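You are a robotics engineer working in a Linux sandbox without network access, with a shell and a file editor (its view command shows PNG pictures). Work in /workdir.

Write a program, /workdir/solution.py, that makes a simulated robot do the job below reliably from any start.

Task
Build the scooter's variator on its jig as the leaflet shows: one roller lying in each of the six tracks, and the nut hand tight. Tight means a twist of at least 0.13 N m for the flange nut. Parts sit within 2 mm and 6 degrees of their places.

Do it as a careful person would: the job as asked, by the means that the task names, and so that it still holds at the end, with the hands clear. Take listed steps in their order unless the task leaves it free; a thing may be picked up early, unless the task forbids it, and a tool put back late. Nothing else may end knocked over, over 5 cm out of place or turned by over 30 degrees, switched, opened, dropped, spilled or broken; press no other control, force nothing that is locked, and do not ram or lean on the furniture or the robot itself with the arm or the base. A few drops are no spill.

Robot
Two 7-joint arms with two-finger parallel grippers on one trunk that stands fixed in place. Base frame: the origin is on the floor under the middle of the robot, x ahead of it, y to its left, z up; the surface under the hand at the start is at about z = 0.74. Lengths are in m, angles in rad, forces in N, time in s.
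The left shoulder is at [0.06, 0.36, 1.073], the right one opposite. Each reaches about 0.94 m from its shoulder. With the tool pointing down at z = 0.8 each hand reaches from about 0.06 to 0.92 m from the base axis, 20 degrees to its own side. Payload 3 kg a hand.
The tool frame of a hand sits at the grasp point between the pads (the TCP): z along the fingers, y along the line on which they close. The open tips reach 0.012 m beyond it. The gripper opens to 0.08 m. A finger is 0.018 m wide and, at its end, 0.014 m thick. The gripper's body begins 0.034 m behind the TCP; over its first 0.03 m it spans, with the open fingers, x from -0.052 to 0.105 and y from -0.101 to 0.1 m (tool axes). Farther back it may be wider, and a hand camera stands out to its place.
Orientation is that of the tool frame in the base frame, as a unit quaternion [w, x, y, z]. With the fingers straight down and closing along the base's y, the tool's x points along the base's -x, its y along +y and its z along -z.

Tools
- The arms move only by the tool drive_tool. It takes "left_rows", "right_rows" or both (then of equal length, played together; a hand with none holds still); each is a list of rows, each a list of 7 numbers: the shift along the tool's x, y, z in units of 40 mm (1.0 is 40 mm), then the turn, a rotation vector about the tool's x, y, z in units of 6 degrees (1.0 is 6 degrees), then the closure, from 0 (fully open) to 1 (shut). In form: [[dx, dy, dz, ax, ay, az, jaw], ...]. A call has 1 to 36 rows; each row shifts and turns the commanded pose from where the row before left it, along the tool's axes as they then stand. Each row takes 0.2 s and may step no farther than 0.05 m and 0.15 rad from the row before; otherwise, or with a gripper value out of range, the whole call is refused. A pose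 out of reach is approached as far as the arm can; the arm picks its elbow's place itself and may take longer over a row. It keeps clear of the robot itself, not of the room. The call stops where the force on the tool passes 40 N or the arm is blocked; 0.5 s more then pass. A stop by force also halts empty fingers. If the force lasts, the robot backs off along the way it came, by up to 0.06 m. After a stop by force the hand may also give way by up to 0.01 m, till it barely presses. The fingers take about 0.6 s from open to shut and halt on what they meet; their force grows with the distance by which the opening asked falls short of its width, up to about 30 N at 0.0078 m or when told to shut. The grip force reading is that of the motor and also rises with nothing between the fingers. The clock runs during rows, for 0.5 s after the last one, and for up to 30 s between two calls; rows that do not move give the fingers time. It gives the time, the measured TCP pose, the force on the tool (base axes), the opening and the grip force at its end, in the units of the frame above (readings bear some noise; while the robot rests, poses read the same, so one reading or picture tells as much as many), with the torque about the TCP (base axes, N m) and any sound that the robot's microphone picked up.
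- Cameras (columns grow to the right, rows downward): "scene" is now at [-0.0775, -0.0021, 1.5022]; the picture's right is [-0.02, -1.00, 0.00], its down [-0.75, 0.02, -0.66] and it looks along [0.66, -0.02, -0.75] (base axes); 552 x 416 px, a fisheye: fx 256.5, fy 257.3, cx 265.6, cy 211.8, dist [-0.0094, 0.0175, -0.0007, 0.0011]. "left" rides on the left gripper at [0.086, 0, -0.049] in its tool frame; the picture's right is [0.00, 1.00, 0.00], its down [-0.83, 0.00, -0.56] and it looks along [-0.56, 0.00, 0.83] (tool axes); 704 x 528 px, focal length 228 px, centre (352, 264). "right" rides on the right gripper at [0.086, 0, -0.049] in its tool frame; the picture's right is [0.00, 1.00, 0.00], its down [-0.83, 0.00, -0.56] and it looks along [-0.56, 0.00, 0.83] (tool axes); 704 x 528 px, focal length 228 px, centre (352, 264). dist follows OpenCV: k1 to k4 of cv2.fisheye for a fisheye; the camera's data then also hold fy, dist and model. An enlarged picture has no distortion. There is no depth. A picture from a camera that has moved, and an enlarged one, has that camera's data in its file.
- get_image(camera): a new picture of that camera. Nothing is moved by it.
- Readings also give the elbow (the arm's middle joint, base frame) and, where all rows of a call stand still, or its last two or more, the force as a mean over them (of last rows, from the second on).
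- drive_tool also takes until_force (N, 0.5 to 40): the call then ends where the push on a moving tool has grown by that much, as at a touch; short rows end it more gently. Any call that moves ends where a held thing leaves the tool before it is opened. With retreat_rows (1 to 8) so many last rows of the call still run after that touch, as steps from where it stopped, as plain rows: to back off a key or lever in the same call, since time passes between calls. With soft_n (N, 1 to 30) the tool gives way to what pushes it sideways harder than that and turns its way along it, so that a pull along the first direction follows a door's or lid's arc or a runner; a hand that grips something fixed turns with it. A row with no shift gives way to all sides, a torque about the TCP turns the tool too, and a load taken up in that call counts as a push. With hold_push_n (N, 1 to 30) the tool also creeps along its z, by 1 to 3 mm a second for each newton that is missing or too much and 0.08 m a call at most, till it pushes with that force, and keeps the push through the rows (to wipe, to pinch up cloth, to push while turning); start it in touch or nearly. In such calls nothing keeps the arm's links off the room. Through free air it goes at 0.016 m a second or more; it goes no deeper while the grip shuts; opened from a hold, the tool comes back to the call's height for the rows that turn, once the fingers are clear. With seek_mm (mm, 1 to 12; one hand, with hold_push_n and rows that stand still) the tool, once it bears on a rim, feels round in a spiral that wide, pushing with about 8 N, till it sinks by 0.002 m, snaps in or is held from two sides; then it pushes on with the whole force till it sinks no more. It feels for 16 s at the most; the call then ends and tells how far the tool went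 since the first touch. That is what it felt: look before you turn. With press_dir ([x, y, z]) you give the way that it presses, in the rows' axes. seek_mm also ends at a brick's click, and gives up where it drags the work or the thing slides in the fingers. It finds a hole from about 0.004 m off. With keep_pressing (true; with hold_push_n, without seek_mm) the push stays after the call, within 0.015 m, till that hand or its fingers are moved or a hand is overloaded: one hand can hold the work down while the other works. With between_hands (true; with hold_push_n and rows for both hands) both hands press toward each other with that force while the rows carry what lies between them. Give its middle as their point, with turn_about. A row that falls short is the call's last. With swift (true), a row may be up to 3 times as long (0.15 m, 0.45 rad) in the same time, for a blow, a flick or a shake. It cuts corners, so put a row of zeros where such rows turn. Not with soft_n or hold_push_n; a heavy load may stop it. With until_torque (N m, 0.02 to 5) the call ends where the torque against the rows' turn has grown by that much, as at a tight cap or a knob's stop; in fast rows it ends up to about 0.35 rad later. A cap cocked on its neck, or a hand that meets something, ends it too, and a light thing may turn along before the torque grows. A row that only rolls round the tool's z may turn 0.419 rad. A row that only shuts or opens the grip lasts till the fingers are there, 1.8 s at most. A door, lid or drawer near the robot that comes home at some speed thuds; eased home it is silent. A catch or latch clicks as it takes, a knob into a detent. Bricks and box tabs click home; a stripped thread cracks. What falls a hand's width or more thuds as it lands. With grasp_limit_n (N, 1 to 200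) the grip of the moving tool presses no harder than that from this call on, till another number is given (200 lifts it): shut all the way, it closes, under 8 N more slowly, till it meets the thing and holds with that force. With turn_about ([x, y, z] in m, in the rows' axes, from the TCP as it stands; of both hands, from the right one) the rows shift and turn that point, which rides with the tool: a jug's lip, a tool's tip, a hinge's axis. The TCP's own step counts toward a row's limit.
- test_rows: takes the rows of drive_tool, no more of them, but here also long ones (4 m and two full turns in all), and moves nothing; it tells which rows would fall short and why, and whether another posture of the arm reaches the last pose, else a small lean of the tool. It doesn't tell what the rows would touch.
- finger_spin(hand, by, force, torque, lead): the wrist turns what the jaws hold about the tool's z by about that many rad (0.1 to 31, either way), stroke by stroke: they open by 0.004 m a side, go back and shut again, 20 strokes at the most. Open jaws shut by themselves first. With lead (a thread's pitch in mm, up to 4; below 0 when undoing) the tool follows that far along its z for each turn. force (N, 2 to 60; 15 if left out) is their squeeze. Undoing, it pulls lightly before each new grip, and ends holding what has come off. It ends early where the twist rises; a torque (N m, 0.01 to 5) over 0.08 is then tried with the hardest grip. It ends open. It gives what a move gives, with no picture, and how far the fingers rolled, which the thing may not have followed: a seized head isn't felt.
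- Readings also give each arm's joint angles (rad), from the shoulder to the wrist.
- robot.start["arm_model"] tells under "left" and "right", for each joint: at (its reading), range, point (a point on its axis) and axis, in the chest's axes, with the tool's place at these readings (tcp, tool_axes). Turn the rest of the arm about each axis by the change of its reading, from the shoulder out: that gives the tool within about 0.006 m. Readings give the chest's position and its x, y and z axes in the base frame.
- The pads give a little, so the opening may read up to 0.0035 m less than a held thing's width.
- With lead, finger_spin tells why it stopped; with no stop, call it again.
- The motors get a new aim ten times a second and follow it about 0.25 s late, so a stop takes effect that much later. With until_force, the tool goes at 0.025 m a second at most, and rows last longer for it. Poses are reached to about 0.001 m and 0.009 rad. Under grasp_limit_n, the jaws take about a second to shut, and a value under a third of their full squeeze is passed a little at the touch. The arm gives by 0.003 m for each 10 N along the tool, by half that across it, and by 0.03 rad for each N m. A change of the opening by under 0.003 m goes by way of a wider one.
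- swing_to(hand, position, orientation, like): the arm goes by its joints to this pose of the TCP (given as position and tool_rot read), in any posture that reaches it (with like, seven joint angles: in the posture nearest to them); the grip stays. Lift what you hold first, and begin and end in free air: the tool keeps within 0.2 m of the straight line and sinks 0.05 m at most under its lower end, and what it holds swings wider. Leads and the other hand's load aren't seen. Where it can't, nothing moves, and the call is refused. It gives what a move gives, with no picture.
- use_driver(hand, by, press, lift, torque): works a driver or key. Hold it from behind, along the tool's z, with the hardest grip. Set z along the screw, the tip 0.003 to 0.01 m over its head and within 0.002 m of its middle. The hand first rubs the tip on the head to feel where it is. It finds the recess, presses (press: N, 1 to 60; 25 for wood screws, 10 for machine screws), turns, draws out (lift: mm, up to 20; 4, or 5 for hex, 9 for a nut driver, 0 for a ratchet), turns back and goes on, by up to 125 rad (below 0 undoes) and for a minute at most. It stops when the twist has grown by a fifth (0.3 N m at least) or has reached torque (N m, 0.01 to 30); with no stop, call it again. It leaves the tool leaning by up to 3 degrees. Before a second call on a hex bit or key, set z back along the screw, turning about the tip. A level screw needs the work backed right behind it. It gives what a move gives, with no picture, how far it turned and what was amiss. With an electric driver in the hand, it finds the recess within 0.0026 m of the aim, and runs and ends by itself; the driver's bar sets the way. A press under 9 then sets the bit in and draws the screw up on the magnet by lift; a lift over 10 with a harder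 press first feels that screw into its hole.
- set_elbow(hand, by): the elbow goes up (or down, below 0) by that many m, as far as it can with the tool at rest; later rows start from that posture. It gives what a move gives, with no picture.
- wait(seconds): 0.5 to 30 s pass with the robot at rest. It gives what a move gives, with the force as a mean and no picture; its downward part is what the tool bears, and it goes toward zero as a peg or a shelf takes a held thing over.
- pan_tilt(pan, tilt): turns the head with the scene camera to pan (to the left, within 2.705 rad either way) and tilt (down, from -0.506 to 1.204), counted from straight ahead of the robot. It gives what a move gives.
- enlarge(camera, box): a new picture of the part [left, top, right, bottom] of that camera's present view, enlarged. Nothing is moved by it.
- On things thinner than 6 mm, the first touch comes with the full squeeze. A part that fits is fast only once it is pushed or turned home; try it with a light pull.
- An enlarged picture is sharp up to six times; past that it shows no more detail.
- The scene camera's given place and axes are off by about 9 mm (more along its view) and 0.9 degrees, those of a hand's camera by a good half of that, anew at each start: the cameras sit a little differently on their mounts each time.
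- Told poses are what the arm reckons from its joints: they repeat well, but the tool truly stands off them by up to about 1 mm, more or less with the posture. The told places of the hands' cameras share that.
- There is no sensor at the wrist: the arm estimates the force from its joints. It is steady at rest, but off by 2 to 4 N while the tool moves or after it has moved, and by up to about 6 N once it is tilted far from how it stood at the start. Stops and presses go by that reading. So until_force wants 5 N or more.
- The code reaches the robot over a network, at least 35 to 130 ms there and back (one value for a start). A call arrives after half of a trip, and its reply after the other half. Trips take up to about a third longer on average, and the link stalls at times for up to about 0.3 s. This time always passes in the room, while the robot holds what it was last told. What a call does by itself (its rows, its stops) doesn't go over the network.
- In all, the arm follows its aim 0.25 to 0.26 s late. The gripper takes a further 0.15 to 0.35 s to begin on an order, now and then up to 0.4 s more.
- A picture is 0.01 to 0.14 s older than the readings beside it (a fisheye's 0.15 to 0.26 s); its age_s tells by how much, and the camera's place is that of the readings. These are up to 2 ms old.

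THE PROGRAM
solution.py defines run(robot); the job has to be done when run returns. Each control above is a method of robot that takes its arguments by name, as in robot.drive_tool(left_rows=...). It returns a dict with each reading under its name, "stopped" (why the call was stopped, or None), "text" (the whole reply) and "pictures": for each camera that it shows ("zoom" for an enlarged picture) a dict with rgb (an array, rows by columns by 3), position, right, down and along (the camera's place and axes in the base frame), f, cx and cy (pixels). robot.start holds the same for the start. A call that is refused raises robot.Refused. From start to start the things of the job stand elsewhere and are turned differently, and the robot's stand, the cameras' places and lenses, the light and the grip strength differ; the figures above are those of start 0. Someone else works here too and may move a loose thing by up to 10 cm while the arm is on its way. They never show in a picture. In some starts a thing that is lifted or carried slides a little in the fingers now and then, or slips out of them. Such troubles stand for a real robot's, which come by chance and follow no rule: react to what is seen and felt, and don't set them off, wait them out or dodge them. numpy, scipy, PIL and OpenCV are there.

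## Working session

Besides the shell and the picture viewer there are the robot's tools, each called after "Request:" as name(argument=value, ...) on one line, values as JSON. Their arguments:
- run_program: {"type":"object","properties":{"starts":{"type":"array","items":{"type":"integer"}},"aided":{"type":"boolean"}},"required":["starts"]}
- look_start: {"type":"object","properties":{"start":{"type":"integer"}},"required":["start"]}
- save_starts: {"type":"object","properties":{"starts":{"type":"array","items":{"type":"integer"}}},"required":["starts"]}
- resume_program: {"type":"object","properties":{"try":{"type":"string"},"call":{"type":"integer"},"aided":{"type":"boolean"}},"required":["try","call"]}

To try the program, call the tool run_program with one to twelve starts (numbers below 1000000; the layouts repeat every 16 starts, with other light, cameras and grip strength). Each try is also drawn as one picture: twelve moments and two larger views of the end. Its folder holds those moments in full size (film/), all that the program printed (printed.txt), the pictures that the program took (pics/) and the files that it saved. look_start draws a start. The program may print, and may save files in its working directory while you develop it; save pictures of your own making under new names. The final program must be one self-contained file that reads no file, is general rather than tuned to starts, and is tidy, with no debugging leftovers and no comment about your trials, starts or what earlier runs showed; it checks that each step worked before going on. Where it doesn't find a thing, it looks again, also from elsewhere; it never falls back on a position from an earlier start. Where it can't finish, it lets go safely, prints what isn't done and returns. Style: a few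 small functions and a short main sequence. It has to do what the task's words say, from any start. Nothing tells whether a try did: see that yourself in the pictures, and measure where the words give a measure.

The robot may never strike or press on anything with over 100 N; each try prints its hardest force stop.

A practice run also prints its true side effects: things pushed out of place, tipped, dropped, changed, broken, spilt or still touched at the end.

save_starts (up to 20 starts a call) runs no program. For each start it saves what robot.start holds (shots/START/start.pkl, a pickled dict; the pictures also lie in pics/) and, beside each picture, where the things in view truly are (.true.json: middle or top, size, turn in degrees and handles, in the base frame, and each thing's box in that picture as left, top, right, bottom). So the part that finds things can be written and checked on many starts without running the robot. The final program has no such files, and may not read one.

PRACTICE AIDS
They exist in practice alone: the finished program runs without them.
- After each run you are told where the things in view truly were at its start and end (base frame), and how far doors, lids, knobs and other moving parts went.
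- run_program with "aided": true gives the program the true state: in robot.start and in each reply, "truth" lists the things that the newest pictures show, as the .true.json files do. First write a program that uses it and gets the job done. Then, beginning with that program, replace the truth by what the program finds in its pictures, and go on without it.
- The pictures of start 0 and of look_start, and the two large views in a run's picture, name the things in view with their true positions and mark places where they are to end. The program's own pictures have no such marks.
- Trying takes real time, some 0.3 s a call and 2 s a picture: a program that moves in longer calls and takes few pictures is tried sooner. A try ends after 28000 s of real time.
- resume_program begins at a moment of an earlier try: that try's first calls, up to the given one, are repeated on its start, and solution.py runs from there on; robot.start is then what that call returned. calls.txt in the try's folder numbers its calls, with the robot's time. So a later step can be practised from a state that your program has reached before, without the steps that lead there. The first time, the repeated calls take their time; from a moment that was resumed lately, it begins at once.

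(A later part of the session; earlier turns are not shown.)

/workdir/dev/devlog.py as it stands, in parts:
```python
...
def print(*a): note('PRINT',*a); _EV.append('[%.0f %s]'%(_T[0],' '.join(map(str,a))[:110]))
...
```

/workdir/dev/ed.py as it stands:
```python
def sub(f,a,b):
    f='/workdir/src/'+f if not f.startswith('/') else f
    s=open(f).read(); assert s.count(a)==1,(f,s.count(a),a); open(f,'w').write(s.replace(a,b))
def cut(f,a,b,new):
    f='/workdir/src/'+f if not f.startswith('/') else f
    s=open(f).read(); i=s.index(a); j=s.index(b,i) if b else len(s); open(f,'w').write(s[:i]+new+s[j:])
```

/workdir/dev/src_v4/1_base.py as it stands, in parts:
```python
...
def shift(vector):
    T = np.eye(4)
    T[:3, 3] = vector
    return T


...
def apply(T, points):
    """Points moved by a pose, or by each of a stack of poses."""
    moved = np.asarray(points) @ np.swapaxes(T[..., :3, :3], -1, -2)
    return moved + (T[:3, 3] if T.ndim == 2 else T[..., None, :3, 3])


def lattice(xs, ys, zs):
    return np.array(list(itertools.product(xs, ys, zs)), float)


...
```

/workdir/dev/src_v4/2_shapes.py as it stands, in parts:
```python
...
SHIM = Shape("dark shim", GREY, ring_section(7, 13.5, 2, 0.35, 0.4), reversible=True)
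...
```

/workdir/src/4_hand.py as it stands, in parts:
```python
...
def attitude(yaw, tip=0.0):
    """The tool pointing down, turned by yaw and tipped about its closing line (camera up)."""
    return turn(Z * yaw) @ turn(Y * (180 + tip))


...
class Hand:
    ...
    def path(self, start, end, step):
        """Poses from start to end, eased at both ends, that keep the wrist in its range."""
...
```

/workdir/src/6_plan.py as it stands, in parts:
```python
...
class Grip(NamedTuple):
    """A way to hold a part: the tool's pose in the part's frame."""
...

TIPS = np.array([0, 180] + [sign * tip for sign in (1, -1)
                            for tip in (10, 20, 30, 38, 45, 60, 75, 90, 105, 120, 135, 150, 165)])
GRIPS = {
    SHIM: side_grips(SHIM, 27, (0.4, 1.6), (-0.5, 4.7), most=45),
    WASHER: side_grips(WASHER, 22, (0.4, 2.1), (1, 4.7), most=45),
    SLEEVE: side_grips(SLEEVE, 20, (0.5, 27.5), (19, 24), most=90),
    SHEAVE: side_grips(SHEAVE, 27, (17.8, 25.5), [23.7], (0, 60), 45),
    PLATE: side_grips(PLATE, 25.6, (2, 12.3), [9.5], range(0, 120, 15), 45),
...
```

```bash
cd /workdir; python3 - <<'E'
import sys; sys.path.insert(0,'dev')
from ed import *
sub('6_plan.py','''TIPS = np.array(''','''def corner_grips(width):
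    """Grips on a thin ring that lies flat on the table, with the lowest corners of tipped fingers."""
    return [Grip(shift((0.7 * np.sign(tip), 0, 0.2)) @ attitude(0, tip) @ shift((9 * np.sign(tip), 0, -12)), width, 6)
            for tip in (20, -20, 30, -30, 38, -38)]


TIPS = np.array(''')
sub('6_plan.py',"(-0.5, 4.7), most=45),","(-0.5, 4.7), most=45) + corner_grips(27),")
sub('6_plan.py',"(1, 4.7), most=45),","(1, 4.7), most=45) + corner_grips(22),")
E
cat > /tmp/d.py <<'E'
import sys; sys.path.insert(0,'/workdir/dev')
from util import *
for g in GRIPS[SHIM][-6:-4]: print(apply(g.tool,lattice((-9,9),[0],(12,0))))
E
python3 /tmp/d.py
for r in "98 missed" "102 missed" "97 way" "98 go.down"; do set -- $r; echo "== $r"; grep -v "fit " runs/028_start$1/log.txt | grep -m1 -B$([ $2 = go.down ] && echo 50 || echo 9) "PRINT.*$2" | cut -c1-190; done
```

```text
[[  0.7    0.     0.2 ]
 [  4.8    0.    11.48]
 [-16.21   0.     6.36]
 [-12.11   0.    17.63]]
[[16.21  0.    6.36]
 [12.11  0.   17.63]
 [-0.7   0.    0.2 ]
 [-4.8   0.   11.48]]
== 98 missed
 199.2 c100      l travel<park<inspect 23 [ 399.3  479.7 1001.1] err [-0.73 -0.32  1.08] 0.4 gap 44.6 F [-0.3 -0.7  0.4] Mz 0.02 st 0.71 q -41 -28 56 3 m-19  
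 202.8 c101      r travel<inspect<fetch 12 [ 619.5 -369.9  833.7] err [-0.04  0.09 -0.2 ] 0.3 gap 19.8 F [-0.6  0.8  0.5] Mz -0.05 st 0.00 q 1 -5 31 4 m3  
 202.8 c102    look 41 right inspect [ 611.   -371.99  759.95] 33.00
 202.8 c102  inspect roller 0.63 [ 611.08 -378.18  760.01] ax[0.01 1.   0.  ] yaw 89.3 moved [0.16 0.31 0.07]
 202.8 c102  PICK roller right cost 2.10 w 13 lean 0 tip -0 -> lean 0 tip 0 goal [748.4  -77.55 815.51] ax[-0.53  0.85  0.  ] yaw -147.8 held [ 8.5  0.  14. ] gz 75.5
 205.7 c103      r travel<pick<pick 4 [ 619.9 -371.6  809.5] err [0.24 0.28 0.5 ] 0.4 gap 19.8 F [ 0.1 -0.6  0.1] Mz -0.06 st 0.06 q 3 -3 28 2 m-0  
 207.8 c104      r feel<pick<pick 8 [ 619.5 -371.7  773.4] err [-0.16  0.11 -0.6 ] 0.4 gap 19.8 F [0.1 0.6 0. ] Mz -0.12 st 0.22 q 2 -3 25 1 m-1  
 208.8 c105      r set_gap<pick<pick 1 [ 619.4 -371.7  773.3] err [-0.26  0.11 -0.7 ] 0.4 gap 0.0 F [ 0.2  0.5 -0.2] Mz -0.12 st 0.22 q 2 -3 25 1 m-1  
 209.9 c106      r set_gap<pick<pick 1 [ 619.4 -371.7  773.3] err [-0.26  0.11 -0.7 ] 0.4 gap 20.1 F [0.1 0.3 0. ] Mz -0.12 st 0.22 q 2 -3 25 1 m-1  
 209.9 c106  PRINT Setback: the fingers missed the roller.
== 102 missed
 236.2 c117  CHOOSE cpu 4.24 ('right', np.float64(3.9), array([ 754.42, -487.94,  760.  ]), False)
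 247.0 c118      r travel<inspect<fetch 15 [ 763.2 -489.3  834.9] err [ 0.3  -0.79  0.87] 0.1 gap 19.8 F [-0.5  1.2  0.6] Mz 0.14 st 0.00 q 11 -11 49 -1 m-6  
 247.0 c119    look 44 right inspect [ 754.42 -487.94  760.  ] 33.00
 247.0 c119  inspect roller 0.72 [ 754.02 -494.38  760.34] ax[ 0.07  1.   -0.04] yaw -94.1 moved [0.07 0.04 0.1 ]
 247.0 c119  PICK roller right cost 3.88 w 13 lean 2 tip -0 -> lean 0 tip -0 goal [ 799.6  -127.93  815.69] ax[-0.54  0.84 -0.  ] yaw -147.7 held [ 8.5  0.  14. ] gz 75.7
 248.8 c120      r travel<pick<pick 4 [ 763.2 -487.1  809.4] err [ 0.11 -0.33  0.29] 0.1 gap 19.8 F [-1.4  1.7 -0.6] Mz 0.08 st 0.00 q 10 -13 47 1 m-4  
 251.0 c121      r feel<pick<pick 8 [ 763.4 -487.6  774.3] err [0.4  0.41 0.17] 0.1 gap 19.8 F [-1.3  1.8  0.1] Mz 0.09 st 0.00 q 9 -13 44 1 m-4  
 252.2 c122      r set_gap<pick<pick 1 [ 763.4 -487.6  774.2] err [0.4  0.41 0.07] 0.1 gap 0.0 F [-0.7  0.8  0.4] Mz 0.06 st 0.00 q 9 -13 44 1 m-4  
 253.4 c123      r set_gap<pick<pick 1 [ 763.4 -487.6  774.2] err [0.4  0.41 0.07] 0.1 gap 20.1 F [-0.1  1.   0.5] Mz 0.01 st 0.00 q 9 -13 44 1 m-4  
 253.4 c123  PRINT Setback: the fingers missed the roller.
== 97 way
 375.7 c185  CHECK roller True missing 4 [([-18.2, -10.3, 67.6], 1.0), ([0.1, -21.3, 67.5], 1.0)] strays []
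 375.7 c185  bring cpu 0.92
 375.7 c185  CHOOSE cpu 0.58 ('right', np.float64(9.6), array([ 807.47, -167.8 ,  747.99]), False)
 388.1 c187      r travel<inspect<fetch 45 [ 800.6 -159.7  820. ] err [ 0.24  0.78 -0.81] 0.3 gap 19.7 F [-0.5  1.  -0.3] Mz 0.01 st 0.25 q -8 -10 45 71 m75  
 388.1 c188    look 77 right inspect [ 807.47 -167.8   747.99] 33.00
 388.1 c188  inspect roller 0.67 [ 802.68 -171.43  748.2 ] ax[0.72 0.7  0.  ] yaw 44.2 moved [-0.13  0.9   0.22]
 388.1 c188  PICK roller right cost 9.89 w 13 lean 15 tip -15 -> lean 0 tip -0 goal [742.93  -3.39 815.76] ax[0.54 0.84 0.  ] yaw 147.5 held [ 9.  0. 13.] gz 75.8
 390.4 c189      r travel<pick<pick 7 [ 811.2 -170.   797.8] err [ 0.16  0.74 -0.27] 0.3 gap 19.7 F [ 2.1 -0.1 -0.4] Mz -0.11 st 0.24 q -8 -10 45 70 m74  
 392.3 c190      r feel<pick<pick 7 [ 811.5 -170.1  765.4] err [0.45 0.62 2.33] 0.4 gap 19.9 F [-1.9 -0.5  4. ] Mz -0.04 st 0.31 q -8 -9 43 70 m75  
 392.3 c190  PRINT Setback: something is in the way of the fingers at the roller.
== 98 go.down
 481.9 c252  CHOOSE cpu 1.35 ('right', np.float64(1.3), array([ 696.21, -288.47,  759.54]), False)
 491.3 c253      l travel<park<inspect 23 [ 400.2  480.1 1000.2] err [0.17 0.08 0.18] 0.1 gap 45.3 F [ 0.6 -0.8  0.1] Mz -0.04 st 0.70 q -40 -27 55 1 m-20  
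 495.1 c254      r travel<inspect<fetch 15 [ 695.4 -287.5  830.6] err [-0.77  0.98 -0.92] 0.1 gap 22.3 F [ 1.  -0.5 -0.6] Mz -0.08 st 0.00 q 2 -1 38 52 m51  
 495.1 c255    look 81 right inspect [ 696.21 -288.47  759.54] 32.75
 495.1 c255  inspect guide bush 0.76 [ 695.87 -288.1   752.66] ax[-0.  0.  1.] yaw 0.1 moved [-0.34  0.37  0.62]
 495.1 c255  PICK guide bush right cost 1.26 w 15.50 lean 0 tip -0 -> lean 0 tip 0 goal [734.19 -48.99 814.13] ax[ 0. -0.  1.] yaw 10.2 held [ 0.  0. 12.] gz 81.6
 497.2 c256      r travel<pick<pick 4 [ 695.4 -288.   807.2] err [-0.48  0.08  0.06] 0.2 gap 22.3 F [1.6 0.2 0.9] Mz 0.10 st 0.00 q 1 -1 36 52 m51  
 499.4 c257      r feel<pick<pick 8 [ 695. -288.  772.] err [-0.87  0.09 -0.14] 0.2 gap 22.3 F [ 0.9 -0.7  0.8] Mz -0.08 st 0.00 q 1 -1 33 52 m51  
 500.5 c258      r set_gap<pick<pick 1 [ 695.1 -288.   772. ] err [-0.77  0.09 -0.14] 0.3 gap 14.9 F [ 0.4 -1.2 -0.1] Mz -0.03 st 0.00 q 1 -1 34 52 m51  
 501.9 c259      r move<pick<pick 4 [ 695.6 -287.7  792. ] err [-0.27  0.39 -0.14] 0.4 gap 14.9 F [ 0.6 -0.5 -0.9] Mz 0.12 st 0.00 q 1 -1 36 52 m51  
 505.5 c260      r travel<carry<plug_bush 15 [733.7 -49.  850.5] err [ 0.1   0.12 -0.46] 0.3 gap 14.9 F [0.8 0.  1.1] Mz 0.02 st 0.00 q 12 -12 55 21 m15  
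 505.5 c261    look 82 right regard [734.32 -48.87 838.66] 16.08
 505.5 c261    held True [-0.58  0.08 11.58] change [ 0.03  0.08 -0.28] [-0.02 -0.09  0.14]
 506.7 c262      r move<lower<plug_bush 2 [733.8 -49.2 850.7] err [ 0.14 -0.01 -0.12] 0.3 gap 14.9 F [ 1.4 -0.1  0.8] Mz 0.05 st 0.00 q 12 -12 55 20 m14  
 507.9 c263      r feel<lower<plug_bush 3 [734.1 -48.7 840.5] err [0.44 0.49 0.31] 0.3 gap 14.9 F [0.5 0.3 1.3] Mz 0.02 st 0.00 q 12 -12 54 20 m14  
 507.9 c263  LOWERED [0. 0. 0.]
 508.8 c264      r move<lower<plug_bush 2 [732.  -58.1 840.1] err [ 0.25  0.07 -0.09] 0.3 gap 14.9 F [0.7 1.  0.2] Mz -0.04 st 0.00 q 12 -12 53 20 m14  
 510.0 c265      r feel<lower<plug_bush 3 [732.3 -57.9 839.7] err [0.55 0.27 8.51] 0.2 gap 14.9 F [1.4 0.5 0.4] Mz -0.01 st 0.00 q 12 -12 53 20 m14 STOP stopped in row 3 (right hand): the fo
 527.1 c266      r press<lower<plug_bush 2 [735.5 -64.9 837.8] err [ 3.68 -6.75 -1.9 ] 1.5 gap 14.9 F [ 4.7 -1.2  9.3] Mz -0.04 st 0.00 q 11 -12 54 21 m15  
 528.1 c267      r move<lower<plug_bush 2 [732.8 -63.9 837.7] err [-2.7  1.  -4.1] 0.4 gap 14.6 F [ 2.  -0.1  3.6] Mz 0.05 st 0.00 q 11 -12 54 21 m15  
 529.0 c268      r move<lower<plug_bush 2 [734.9 -64.7 840.4] err [-0.6  0.2 -1.4] 0.5 gap 14.6 F [ 0.4 -0.4 -1.1] Mz -0.06 st 0.00 q 11 -11 54 20 m15  
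 529.0 c269    look 83 right regard [735.47 -64.62 828.84] 16.08
 529.0 c269    held True [-1.6   0.07 11.23] change [-1.02 -0.01 -0.35] [-0.09 -6.78  0.03]
 530.3 c270      r move<lower<plug_bush 3 [732.7 -57.4 841.1] err [-0.33  0.5  -0.28] 0.2 gap 14.6 F [ 1.3 -1.6  0.5] Mz -0.12 st 0.27 q 12 -9 65 17 m12  
 531.5 c271      r feel<lower<plug_bush 3 [733.2 -57.4 840.2] err [0.17 0.5  9.25] 0.2 gap 14.6 F [ 1.3 -0.2  0.7] Mz -0.06 st 0.28 q 12 -9 65 17 m12 STOP stopped in row 3 (right hand): the 
 548.6 c272      r press<lower<plug_bush 2 [730.8 -59.8 838.5] err [-2.14 -2.03 -1.7 ] 2.1 gap 14.9 F [-1.8 -7.2 10.6] Mz -0.13 st 0.23 q 11 -10 65 19 m15  
 549.6 c273      r move<lower<plug_bush 2 [730.7 -59.2 839.1] err [-0.1  0.6 -3.4] 0.7 gap 14.9 F [ 1.3 -3.8  3.6] Mz -0.12 st 0.27 q 11 -9 65 19 m15  
 549.6 c274    look 84 right regard [730.9  -59.35 827.78] 16.08
 549.6 c274    held True [-1.64  0.06 11.23] change [-0.03 -0.01  0.  ] [ 0.15 -0.35 -0.1 ]
 550.7 c275      r move<lower<plug_bush 2 [730.8 -58.6 839.8] err [-0.3  -0.33 -1.68] 0.5 gap 14.9 F [ 0.1 -4.6  4.6] Mz -0.30 st 0.24 q 12 -9 65 17 m12  
 551.8 c276      r feel<lower<plug_bush 3 [731.4 -57.9 840.4] err [0.3  0.37 9.44] 0.3 gap 14.6 F [ 1.6 -2.6  0.8] Mz -0.20 st 0.26 q 12 -9 65 17 m12 STOP stopped in row 3 (right hand): the 
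 568.8 c277      r press<lower<plug_bush 2 [731.2 -60.  838.5] err [ 0.18 -1.64 -1.89] 2.1 gap 14.6 F [5.2 4.1 5.8] Mz 0.00 st 0.24 q 11 -8 65 19 m14  
 569.7 c278      r move<lower<plug_bush 2 [730.3 -62.3 838.9] err [-0.9 -2.3 -3.6] 0.5 gap 14.6 F [2.2 1.8 0.1] Mz 0.04 st 0.21 q 11 -8 64 19 m14  
 570.7 c279      r move<lower<plug_bush 2 [730.4 -59.8 842.1] err [-0.8  0.2 -0.4] 0.5 gap 14.6 F [ 0.9 -0.6 -2. ] Mz -0.12 st 0.23 q 11 -7 65 19 m15  
 570.7 c280    look 85 right regard [730.57 -59.64 830.77] 16.08
 570.7 c280    held True [-1.58  0.05 11.19] change [ 0.06 -0.   -0.05] [ 0.05  0.01 -0.12]
 571.7 c281      r move<lower<plug_bush 2 [731.9 -57.3 842.4] err [-0.06 -0.2   0.02] 0.2 gap 14.6 F [ 0.9 -1.5 -1.6] Mz 0.01 st 0.28 q 11 -8 66 17 m13  
 573.0 c282      r feel<lower<plug_bush 3 [732.1 -57.3 840.2] err [ 0.14 -0.2   9.3 ] 0.3 gap 14.6 F [ 0.2 -0.9 -0.3] Mz -0.03 st 0.29 q 11 -8 66 17 m13 STOP stopped in row 3 (right hand): t
 590.1 c283      r press<lower<plug_bush 2 [732.2 -58.4 838.5] err [ 0.26 -1.25 -1.7 ] 1.4 gap 14.6 F [-2.7 -2.2  9.1] Mz -0.07 st 0.28 q 11 -8 65 18 m14  
 591.1 c284      r move<lower<plug_bush 2 [732.  -58.3 838.4] err [-0.2  0.1 -4.1] 0.9 gap 14.6 F [ 0.7 -0.7  2.7] Mz -0.16 st 0.28 q 10 -7 65 19 m15  
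 592.0 c285      r move<lower<plug_bush 2 [731.9 -58.6 840.5] err [-0.3 -0.2 -2. ] 0.4 gap 14.6 F [ 1.  -1.7 -2. ] Mz -0.03 st 0.27 q 11 -7 65 18 m14  
 592.0 c286    look 86 right regard [732.02 -58.46 829.22] 16.08
 592.0 c286    held True [-1.6   0.04 11.2 ] change [-0.02 -0.01  0.02] [ 0.01 -0.02 -0.1 ]
 593.1 c287      r move<lower<plug_bush 2 [732.4 -59.6 840.6] err [ 0.1  -0.54 -1.3 ] 0.5 gap 14.6 F [ 0.  -1.4 -2.1] Mz 0.09 st 0.28 q 11 -8 65 17 m13  
 594.3 c288      r feel<lower<plug_bush 3 [732.4 -59.3 840.3] err [ 0.1  -0.24  9.38] 0.1 gap 14.6 F [ 0.8 -0.9 -1.2] Mz 0.09 st 0.27 q 11 -8 65 17 m13 STOP stopped in row 3 (right hand): th
 611.5 c289      r press<lower<plug_bush 2 [734.8 -63.  837.9] err [ 2.47 -3.8  -2.4 ] 1.7 gap 14.6 F [-2.7 -2.5 10.4] Mz -0.01 st 0.33 q 10 -8 67 18 m14  
 612.4 c290      r move<lower<plug_bush 2 [734.3 -62.6 837.9] err [-0.5  0.4 -4. ] 0.2 gap 14.6 F [ 1.6 -1.4  2.1] Mz -0.05 st 0.32 q 10 -8 67 18 m15  
 613.4 c291      r move<lower<plug_bush 2 [734.2 -62.8 840.8] err [-0.6  0.2 -1.1] 0.3 gap 14.6 F [ 1.8 -0.6 -1. ] Mz -0.05 st 0.32 q 10 -8 67 18 m14  
 613.4 c292    look 87 right regard [734.31 -62.9  829.5 ] 16.08
 613.4 c292    held True [-1.56  0.04 11.18] change [ 0.03 -0.01 -0.03] [ 0.01  0.   -0.05]
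 613.4 c292  PRINT Setback: the guide bush does not go down.
```

```bash
cd /workdir && wc -l src/* && cat src/1_base.py src/2_shapes.py
```

```text
   98 src/1_base.py
  172 src/2_shapes.py
  200 src/3_vision.py
  219 src/4_hand.py
  232 src/5_bench.py
  221 src/6_plan.py
  426 src/7_job.py
   50 src/8_main.py
 1618 total
"""Builds the scooter's variator on its jig, in the order of the leaflet.

Lengths are in mm and angles in degrees, except where the robot is spoken to.
A pose is a 4 x 4 matrix. A part's frame has its origin in the middle of the
face that is down when it is built in, and its z along its axis.
"""
import contextlib
import functools
import itertools
from typing import NamedTuple

import cv2
import numpy as np
from scipy.optimize import least_squares
from scipy.spatial.transform import Rotation

X, Y, Z = np.eye(3)
inv, norm = np.linalg.inv, np.linalg.norm
TABLE = 740.0


class Mishap(Exception):
    """A step went wrong, and may be tried again."""


# ------------------------------------------------------------------ geometry

def turn(vector):
    """The pose that turns about a vector by its length in degrees."""
    T = np.eye(4)
    T[:3, :3] = cv2.Rodrigues(np.radians(np.asarray(vector, float)))[0]
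    return T


def shift(vector):
    T = np.eye(4)
    T[:3, 3] = vector
    return T


def placed(T, point):
    """T's orientation at another point."""
    return shift(np.asarray(point) - T[:3, 3]) @ T


def raised(T, height):
    return shift(Z * height) @ T


def spun(T, period, step):
    """A pose turned about its own axis in steps, through a period."""
    return [T @ turn(Z * angle) for angle in np.arange(0, max(period, 1), step)]


def apply(T, points):
    """Points moved by a pose, or by each of a stack of poses."""
    moved = np.asarray(points) @ np.swapaxes(T[..., :3, :3], -1, -2)
    return moved + (T[:3, 3] if T.ndim == 2 else T[..., None, :3, 3])


def lattice(xs, ys, zs):
    return np.array(list(itertools.product(xs, ys, zs)), float)


def unit(v):
    return v / np.maximum(norm(v, axis=-1, keepdims=True), 1e-12)


def dot(a, b):
    return (a * b).sum(axis=-1)


def polar(radius, angle, z=0.0):
    a = np.radians(angle)
    return np.stack(np.broadcast_arrays(radius * np.cos(a), radius * np.sin(a), z), -1)


def bearing(v):
    return np.degrees(np.arctan2(v[..., 1], v[..., 0]))


def wrap(angle, period=360.0):
    return (angle + period / 2) % period - period / 2


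def angle_between(a, b):
    return np.degrees(np.arctan2(norm(np.cross(a, b), axis=-1), dot(a, b)))


def swing(a, b):
    """The shortest turn that takes direction a to direction b."""
    return turn(unit(np.cross(a, b)) * angle_between(a, b))


def turn_vector(T):
    return np.degrees(Rotation.from_matrix(T[:3, :3]).as_rotvec())


# --------------------------------------------------------------- part shapes

def circle(radius, z, centre=(0, 0, 0), corners=48):
    return polar(radius, np.linspace(0, 360, corners + 1), z) + centre


def rectangle(x0, x1, y, z):
    return np.array([(x0, -y, z), (x1, -y, z), (x1, y, z), (x0, y, z), (x0, -y, z)])


def strokes(lines, spacing):
    """Evenly spaced points on polylines, and the lines' directions there."""
    points, directions = [np.zeros((0, 3))], [np.zeros((0, 3))]
    for line in lines:
        steps = np.diff(np.asarray(line, float), axis=0)
        ends = np.cumsum(norm(steps, axis=1))
        count = max(1, round(ends[-1] / spacing))
        at = (np.arange(count) + 0.5) * ends[-1] / count
        k = np.searchsorted(ends, at)
        points.append(np.asarray(line)[k + 1] - unit(steps[k]) * (ends[k] - at)[:, None])
        directions.append(unit(steps[k]))
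    return np.vstack(points), np.vstack(directions)


class Block(NamedTuple):
    """An obstacle: an upright cylinder, tube or box on the floor of a frame."""
    top: float
    radius: float = 0.0
    bore: float = -np.inf
    half: tuple = (0.0, 0.0)
    frame: np.ndarray = np.eye(4)

    def moved(self, T):
        return self._replace(frame=T @ self.frame)

    @property
    def summit(self):
        x, y, z, foot = self.frame[2]
        return foot + max(z, 0) * self.top + np.hypot(x, y) * (self.radius + norm(self.half))

    def distance(self, points):
        q = apply(inv(self.frame), points)
        x, y = np.abs(q[..., 0]) - self.half[0], np.abs(q[..., 1]) - self.half[1]
        out = np.hypot(np.maximum(x, 0), np.maximum(y, 0)) + np.minimum(np.maximum(x, y), 0)
        return np.maximum(np.maximum(out - self.radius, self.bore - out), np.maximum(q[..., 2] - self.top, -q[..., 2]))


def box(x0, x1, y0, y1, top):
    return Block(top, half=((x1 - x0) / 2, (y1 - y0) / 2), frame=shift(((x0 + x1) / 2, (y0 + y1) / 2, 0)))


class Shape:
    """A turned body, given by its section (radius, height), and further edges on it.

    rings: the section's corners that show as edges (all if left out);
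    posts: upright cylinders (centre, radius, foot, top);
    grain: the size of the features that a search needs;
    period: its symmetry about the axis (0 if round); reversible: alike from both ends;
    topples: it may also be found on its side or its head;
    blocks: the room it takes, beginning with the piece that is gripped.
    """

    def __init__(self, name, tint, section, rings=None, lines=(), posts=(), grain=0.6, period=0,
                 reversible=False, topples=False, blocks=None):
        self.name, self.tint, self.grain, self.period = name, np.array(tint), grain, period
        self.radius, self.height = np.max(section, axis=0)
        self.section, self.middle = np.array(section), Z * self.height / 2
        self.corners = np.vstack([circle(self.radius, z, corners=8) for z in (0, self.height)])
        self.blocks = blocks or [Block(self.height, self.radius)]
        rings = section if rings is None else rings
        lines = [circle(r, z) for r, z in rings if r > 0] + list(lines)
        self.points, self.directions = strokes(lines, 2.5 * grain)
        self.posts = list(posts) + [(np.zeros(3), r, z0, z1) for (r, z0), (r1, z1) in zip(rings, rings[1:])
                                    if r == r1 and z1 > z0 + 3]
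        solid = np.zeros((round(self.height * 10) + 3, round(self.radius * 10) + 3), np.uint8)
        cv2.fillPoly(solid, [np.round(np.array(section) * 10).astype(np.int32) + (0, 1)], 1)
        self.solid = cv2.erode(solid, np.ones((3, 3))) > 0
        flip = shift(Z * self.height) @ turn(X * 180)
        lying = shift(Z * self.radius) @ turn(Y * 90) @ shift(-self.middle)
        self.likenesses = np.array([T for end in [np.eye(4), flip][:1 + reversible]
                                    for T in spun(end, 360, period or 15)])
        step = 15 if period < 120 else 600 / self.radius / (period / 60)
        self.rests = [spun(np.eye(4), period, step)]
        if topples:
            self.rests.append([turn(Z * a) @ T for a in range(0, 180 if reversible else 360, 15)
                               for T in spun(lying, period, 20)])
        if topples and not reversible:
            self.rests.append(spun(flip, period, step))

    def resting(self, spot, tilt, yaw):
        """The pose, tilted from upright, in which it stands just over a spot."""
        T = turn(Z * yaw) @ turn(Y * tilt) @ shift(-self.middle)
        lowest = (self.section @ (-abs(T[2, 0]), T[2, 2])).min() + T[2, 3]
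        return shift(spot + Z * (0.5 - lowest)) @ T

    def contains(self, points):
        rows, columns = self.solid.shape
        r = np.minimum(np.hypot(points[..., 0], points[..., 1]) * 10 + 0.5, columns - 1)
        z = np.clip(points[..., 2] * 10 + 1.5, 0, rows - 1)
        return self.solid[z.astype(int), r.astype(int)]

    def edges(self, eye):
        """The edge points, and their directions, that show from a point in its frame."""
        points, directions = [self.points], [self.directions]
        for centre, radius, foot, top in self.posts:
            away = np.hypot(*(eye - centre)[:2])
            if away > 1.5 * radius:
                sides = bearing(eye - centre) + np.degrees(np.arccos(radius / away)) * np.array([-1, 1])
                heights = np.arange(foot + self.grain, top, 2 * self.grain)
                points.append(centre + polar(radius, sides[:, None], heights).reshape(-1, 3))
                directions.append(np.tile(Z, (len(points[-1]), 1)))
        points, directions = np.vstack(points), np.vstack(directions)
        sight = points[:, None] + unit(eye - points)[:, None] * SIGHT_STEPS
        shows = ~self.contains(sight).any(axis=1)
        return points[shows], directions[shows]


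def ring_section(inner, outer, height, bevel_in, bevel_out):
    return [(inner + bevel_in, 0), (outer - bevel_out, 0), (outer, bevel_out),
            (outer, height - bevel_out), (outer - bevel_out, height), (inner + bevel_in, height),
            (inner, height - bevel_in), (inner, bevel_in)]


def plate_outline():
    angles = np.arange(0, 361, 4)
    radii = np.interp(np.abs(wrap(angles, 120)), [0, 22, 28, 36, 44, 52, 60],
                      [42.5, 42.5, 41, 36.7, 33, 30.5, 29.6])
    return polar(radii, angles, 2)


SIGHT_STEPS = np.geomspace(0.3, 40, 14)[:, None]
PINS = polar(33, np.array([0, 120, 240]))
TRACKS = np.arange(30, 360, 60)

# Tints: how much redder than blue, how much greener than both, and the leeway in each.
GREY, BLUE, YELLOW = (-0.1, -0.02, 0.22, 0.09), (-0.87, -0.02, 0.35, 0.15), (0.69, 0.21, 0.2, 0.1)
WOOD, RED = (0.36, 0.04, 0.15, 0.1), (0.7, -0.31, 0.45, 0.22)

SHIM = Shape("dark shim", GREY, ring_section(7, 13.5, 2, 0.35, 0.4), reversible=True)
WASHER = Shape("bright washer", GREY, ring_section(5.4, 11, 2.5, 0.4, 0.4), reversible=True)
SLEEVE = Shape("steel sleeve", GREY, ring_section(6.7, 10, 28, 0.8, 0.42), reversible=True, topples=True)
ROLLER = Shape("roller", BLUE, ring_section(2.9, 8, 13, 0, 0.75)[:-2], lines=[circle(5.7, 0), circle(5.7, 13)],
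               reversible=True, topples=True)
BUSH = Shape("guide bush", GREY, [(3.7, 0), (4.45, 0), (4.9, 0.45), (4.9, 5.45), (7.75, 5.45), (7.75, 14.6),
                                  (7.35, 15), (3.7, 15), (3.15, 14.45), (3.15, 0.55)], topples=True)
NUT = Shape("flange nut", GREY, [(5.3, 0), (11.5, 0), (11.5, 1.6), (9.5, 1.6), (9.5, 14), (5.3, 14)],
            rings=[(5.25, 0), (11.5, 0.33), (11.5, 1.57), (5.27, 14)],
            lines=[circle(10.97, 14, corners=6)] + [polar(10.97, a, np.array([2, 14])) for a in range(0, 360, 60)],
            period=60, topples=True, blocks=[Block(14, 11), Block(1.6, 11.5)])
PLATE = Shape("ramp plate", YELLOW, [(6.8, 0), (29, 0), (29, 2), (12.8, 2), (12.8, 12.3), (7.6, 12.7), (6.8, 11.8)],
              rings=[(12.8, 2.1), (12.8, 12.3), (7.6, 12.7), (6.8, 11.8)],
              lines=[plate_outline()] + [circle(5.3, 2, pin) for pin in PINS],
              grain=1, period=120, blocks=[Block(12.7, 12.8), Block(2, 42.5)])
SHEAVE = Shape("sliding sheave", GREY, [(10.3, 0), (14, 0), (45, 7.4), (45, 26), (42, 26), (42, 17.8),
                                        (13.5, 17.8), (13.5, 25.5), (10.3, 25.5)],
               rings=[(45, 7.4), (45, 26), (41.9, 26), (13.5, 25.5), (10.9, 25.5)],
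               lines=[circle(2, 38.6, pin) for pin in PINS]
               + [apply(turn(Z * a), [(15, y, 17.8), (40, y, 17.8)]) for a in TRACKS for y in (-7.15, 7.15)],
               posts=[(pin, 2.9, 24, 38) for pin in PINS], grain=1, period=120,
               blocks=[Block(25.5, 13.5), Block(17.8, 45), Block(26, 45, 42)]
               + [Block(38.6, 2.9, frame=shift(pin)) for pin in PINS])
PIN = Shape("pin", GREY, [(0, 29), (2.9, 29), (2.9, 37.7), (2, 38.6), (0, 38.6)])
JIG = Shape("jig", RED, [(0, 36), (45, 36), (45, 39), (6.4, 48.5), (6.4, 88.5), (5, 90), (5, 102.5),
                         (4, 102.5), (4, 104.5), (0, 104.5)],
            rings=[(45, 39), (4, 104.5)], posts=[(np.zeros(3), 6.4, 50, 88)],
            lines=[rectangle(-70.6, -57.3, 50.1, 14.2), circle(4, 104.5), circle(4, 104.5)]
            + [circle(4.5, 16.2, (x, y, 0)) for x in (-63, 63) for y in (-78.1, 78.1)], grain=1.2, period=360,
            blocks=[box(-75, 75, -90, 90, 14.2), Block(47, 47), Block(89, 6.4), Block(104.5, 5)])
BOARD = Shape("board", WOOD, [(0, 0), (100, 0), (100, 12), (0, 12)], rings=[], lines=[rectangle(-100, 100, 140, 12)],
              grain=2.5, period=180, blocks=[box(-100, 100, -140, 140, 12)])
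```

```bash
cd /workdir && cat src/3_vision.py
```

```text
# -------------------------------------------------------------------- vision

class View:
    """A picture of a hand camera, with the poses of the camera and the tool."""

    def __init__(self, picture, tool, mount, gap, white):
        self.rgb, self.focal, self.white = picture["rgb"], picture["f"], white
        self.centre = np.array([picture["cx"], picture["cy"]]) - 0.5
        self.tool, self.camera, self.gap = tool, tool @ mount, gap
        self.eye = self.camera[:3, 3]
        self.levels, self.screens = {}, []  # screens: blocks that may hide what is looked for

    def pixels(self, points):
        q = (points - self.eye) @ self.camera[:3, :3]
        return q[..., :2] / np.maximum(q[..., 2:], 1) * self.focal + self.centre

    def on_level(self, pixels, z):
        """The points at height z that show at some pixels."""
        rays = (pixels - self.centre) / self.focal @ self.camera[:3, :2].T + self.camera[:3, 2]
        return self.eye + rays * (z - self.eye[2]) / np.minimum(rays[..., 2:], -1e-3)

    def scale(self, point):
        """Pixels to the mm at a point."""
        return self.focal / ((point - self.eye) @ self.camera[:3, 2])

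    def shows(self, points):
        """Which points are in the picture and not behind the hand."""
        uv = self.pixels(points)
        shown = ((uv > 2) & (uv < np.array(self.rgb.shape[1::-1]) - 3)).all(axis=-1)
        here, eye = apply(inv(self.tool), points), apply(inv(self.tool), self.eye)
        for x in (-9.5, 0, 9.5):
            part = (x - here[..., 0]) / (eye[0] - here[..., 0])
            y, z = np.moveaxis(here + (eye - here) * part[..., None], -1, 0)[1:]
            y = np.abs(y) - self.gap / 2 - np.clip(-7 - z, 0, 17) * 0.6
            shown &= ~((part > 0) & (part < 1) & ((z < -32) | ((z < 12.5) & (y > -0.3) & (y < 15.5))))
        return shown

    def sees(self, points):
        """Which points are shown, and not behind a screen either."""
        sight = points[:, None] + unit(self.eye - points)[:, None] * np.arange(1.5, 60, 2)[:, None]
        return np.all([self.shows(points)] + [block.distance(sight).min(axis=1) > 0 for block in self.screens], axis=0)

    def colours(self, points):
        uv = self.pixels(points).astype(np.float32)[None]
        return cv2.remap(self.rgb, uv, None, cv2.INTER_LINEAR, borderMode=cv2.BORDER_REPLICATE)[0]

    def tinted(self, colours, tint):
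        """Which colours have a tint, by the light that makes the label white."""
        red, green, blue = np.moveaxis(np.log((colours + 1.0) / self.white), -1, 0)
        return np.hypot((red - blue - tint[0]) / tint[2], (green - (red + blue) / 2 - tint[1]) / tint[3]) < 1

    def patches(self, tint, size, least, region, known=(), level=TABLE + 12):
        """Yields the pixels, fullest first, where a tint fills a least share of a square this many mm wide.

        known: bodies (sets of points) to leave out; the caller may add to them on the way."""
        colours = cv2.resize(self.rgb, None, fx=0.25, fy=0.25, interpolation=cv2.INTER_AREA)
        pixels = np.moveaxis(np.indices(colours.shape[:2])[::-1], 0, -1) * 4 + 1.5
        inside = region(self.on_level(pixels, level)) & region(self.on_level(pixels, level - 10))
        mask = np.float32(self.tinted(colours, tint) & inside)
        width = int(size * self.scale(self.on_level(pixels.mean(axis=(0, 1)), level - 12)) / 8) * 2 + 1
        for _ in range(12):
            for points in known:
                if self.shows(points).any():
                    cv2.fillConvexPoly(mask, cv2.convexHull(np.int32(self.pixels(points) / 4)), 0)
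            fill = cv2.blur(mask, (width, width), borderType=cv2.BORDER_CONSTANT)
            _, most, _, (u, v) = cv2.minMaxLoc(cv2.GaussianBlur(fill, (0, 0), width / 6))
            if most < least:
                return
            yield pixels[v, u]
            cv2.circle(mask, (u, v), width * 3 // 4, 0, -1)

    def level(self, shrink):
        """The picture's slopes at 1 / shrink of its size, their noise, and a map of its
        edges as complex numbers: strength up to 1, and twice the normal's angle."""
        if shrink not in self.levels:
            image = cv2.GaussianBlur(np.sqrt(self.rgb.astype(np.float32) + 4), (0, 0), 0.45 * shrink + 0.5)
            image = cv2.warpAffine(image, np.eye(2, 3) / shrink, (round(image.shape[1] / shrink),
                                                                 round(image.shape[0] / shrink)),
                                   borderMode=cv2.BORDER_REPLICATE)
            gx, gy = (cv2.Scharr(image, -1, *order) / 32 for order in ((1, 0), (0, 1)))
            double = ((gx + 1j * gy) ** 2).sum(axis=2)
            size = np.sqrt(np.abs(double)).astype(np.float32) + 1e-6
            noise = 2.5 * np.median(size) + 0.02
            crest = (size / cv2.dilate(size, np.ones((3, 3)))) ** 2
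            edges = double / (size ** 2 + (1.5 * noise) ** 2) * crest
            self.levels[shrink] = gx, gy, noise, edges.astype(np.complex64)
        return self.levels[shrink]

    def outline(self, shape, T):
        """The visible edge points of a posed shape, their pixels and their normals there."""
        points, directions = shape.edges(apply(inv(T), self.eye))
        world = apply(T, points)
        shown = self.sees(world) if self.screens else self.shows(world)
        uv = self.pixels(world[shown])
        along = unit(self.pixels(apply(T, points[shown] + 0.1 * directions[shown])) - uv)
        return points[shown], uv, along[:, ::-1] * (1, -1)

    def crossings(self, uv, normals, shrink, span):
        """Offsets and strengths of the edges that cross the normals near the pixels."""
        gx, gy, noise, _ = self.level(shrink)
        steps = np.arange(-span - 1, span + 2)
        at = (uv[:, None] / shrink + normals[:, None] * steps[:, None]).astype(np.float32)
        gx, gy = (cv2.remap(g, at, None, cv2.INTER_LINEAR) for g in (gx, gy))
        nx, ny = normals.T[:, :, None, None]
        across, aside = norm(gx * nx + gy * ny, axis=2), norm(gx * ny - gy * nx, axis=2)[:, 1:-1]
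        before, here, after = across[:, :-2], across[:, 1:-1], across[:, 2:]
        peak = (here > before) & (here >= after)
        offsets = steps[1:-1] + peak * (after - before) / (4 * here - 2 * before - 2 * after + 1e-9 + ~peak)
        size = np.maximum(here - 1.5 * aside, 0) ** 2
        return offsets * shrink, peak * size / (size + noise ** 2)


def grain_in(view, shape, T):
    """How far the picture may be shrunk for a search of this shape."""
    return max(1.0, round(2 * view.scale(T[:3, 3]) * shape.grain) / 2)


def search(view, shape, guesses, reach):
    """Slides each guessed pose over the picture by up to reach; gives (score, pose), best first."""
    shrink = grain_in(view, shape, guesses[0])
    span = int(reach * view.scale(guesses[0][:3, 3]) / shrink) + 1
    edges = np.pad(view.level(shrink)[3], span + 1)
    slides = np.mgrid[-span:span + 1, -span:span + 1].reshape(2, -1)
    found = []
    for T in guesses:
        _, uv, normals = view.outline(shape, T)
        if len(uv) < 12:
            continue
        u, v = np.round(uv / shrink).astype(int).T + span + 1
        met = edges.take((v * edges.shape[1] + u)[:, None] + slides[1] * edges.shape[1] + slides[0])
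        scores = ((normals @ (1, -1j)).astype(np.complex64) ** 2 @ met).real / len(uv)
        middle = apply(T, shape.middle)
        slide = view.camera[:3, :2] @ slides[:, scores.argmax()] * shrink / view.scale(middle)
        ray = unit(middle + slide - view.eye)
        found.append((scores.max(), shift(slide - ray * slide[2] / ray[2] if ray[2] < -0.4 else slide) @ T))
    return sorted(found, key=lambda item: -item[0])


def refine(view, shape, T, slack, axes=np.eye(4)):
    """Fits a shape's edges to the picture's; gives (share of edges met, pose).

    slack: how far it is likely to shift along and turn about the given axes."""
    middle = placed(axes, apply(T, shape.middle))
    start = inv(middle) @ T
    slack = np.maximum(np.array(slack, float), 1e-4)
    x, coarse = np.zeros(6), grain_in(view, shape, T)

    def posed(change):
        return middle @ shift(change[:3]) @ turn(change[3:]) @ start

    for shrink in (coarse, max(1.0, round(coarse) / 2), max(1.0, round(coarse / 2) / 2)):
        points, uv, normals = view.outline(shape, posed(x))
        if len(uv) < 12:
            return 0.0, T
        slopes = np.stack([((view.pixels(apply(posed(x + 0.01 * e), points)) - uv) * normals).sum(1) * 100
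                           for e in np.eye(6)], axis=1)
        offsets, strengths = view.crossings(uv, normals, shrink, 6)
        step = np.zeros(6)
        for width in np.geomspace(2.2, 0.7, 8) * shrink:
            votes = strengths * np.exp(-0.5 * ((offsets - (slopes @ step)[:, None]) / width) ** 2)
            total = votes.sum(axis=1) + 1e-9
            weighted = slopes.T * total / (total + 0.3) / (3 * width) ** 2
            step = np.linalg.solve(weighted @ slopes + np.diag(slack ** -2),
                                   weighted @ ((votes * offsets).sum(axis=1) / total) - x / slack ** 2)
        x = x + step
    misses = (offsets - (slopes @ step)[:, None]) / shrink
    return (strengths * np.exp(-0.5 * misses ** 2)).max(axis=1).mean(), posed(x)


def locate(view, shape, guesses, reach, slack, keep=3):
    """The best fit (score, pose) of a shape near some guessed poses."""
    fits = [refine(view, shape, T, slack) for _, T in search(view, shape, guesses, reach)[:keep]]
    return max(fits, key=lambda fit: fit[0], default=(0.0, guesses[0]))


LENS = np.array([[0, -0.8271, -0.5621, 86], [1, 0, 0, 0], [0, -0.5621, 0.8271, -49], [0, 0, 0, 1]])


def fit_mount(views, seen, jig):
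    """The camera's pose on the hand, and the jig's, under which all views of the jig agree.

    seen: the jig's pose as fitted in each view. Also gives each view's error."""
    marks = np.vstack([rectangle(-63, 63, 78, 16)[:4], circle(45, 38.7, corners=4)[:4], [Z * 105] * 2])
    local = [apply(inv(view.camera) @ T, marks) for view, T in zip(views, seen)]

    def unpack(x):
        return LENS @ shift(x[:3]) @ turn(x[3:6]), jig @ shift(x[6:9]) @ turn(Z * x[9])

    def errors(x):
        mount, T = unpack(x)
        misses = []
        for view, true in zip(views, local):
            q = apply(inv(view.tool @ mount) @ T, marks)
            misses.append((q[:, :2] / q[:, 2:] - true[:, :2] / true[:, 2:]) * true[:, 2:])
        return np.ravel(misses)

    x = least_squares(errors, np.zeros(10), loss="soft_l1", f_scale=0.3).x
    return *unpack(x), np.sqrt((errors(x).reshape(len(views), -1) ** 2).mean(axis=1))
```

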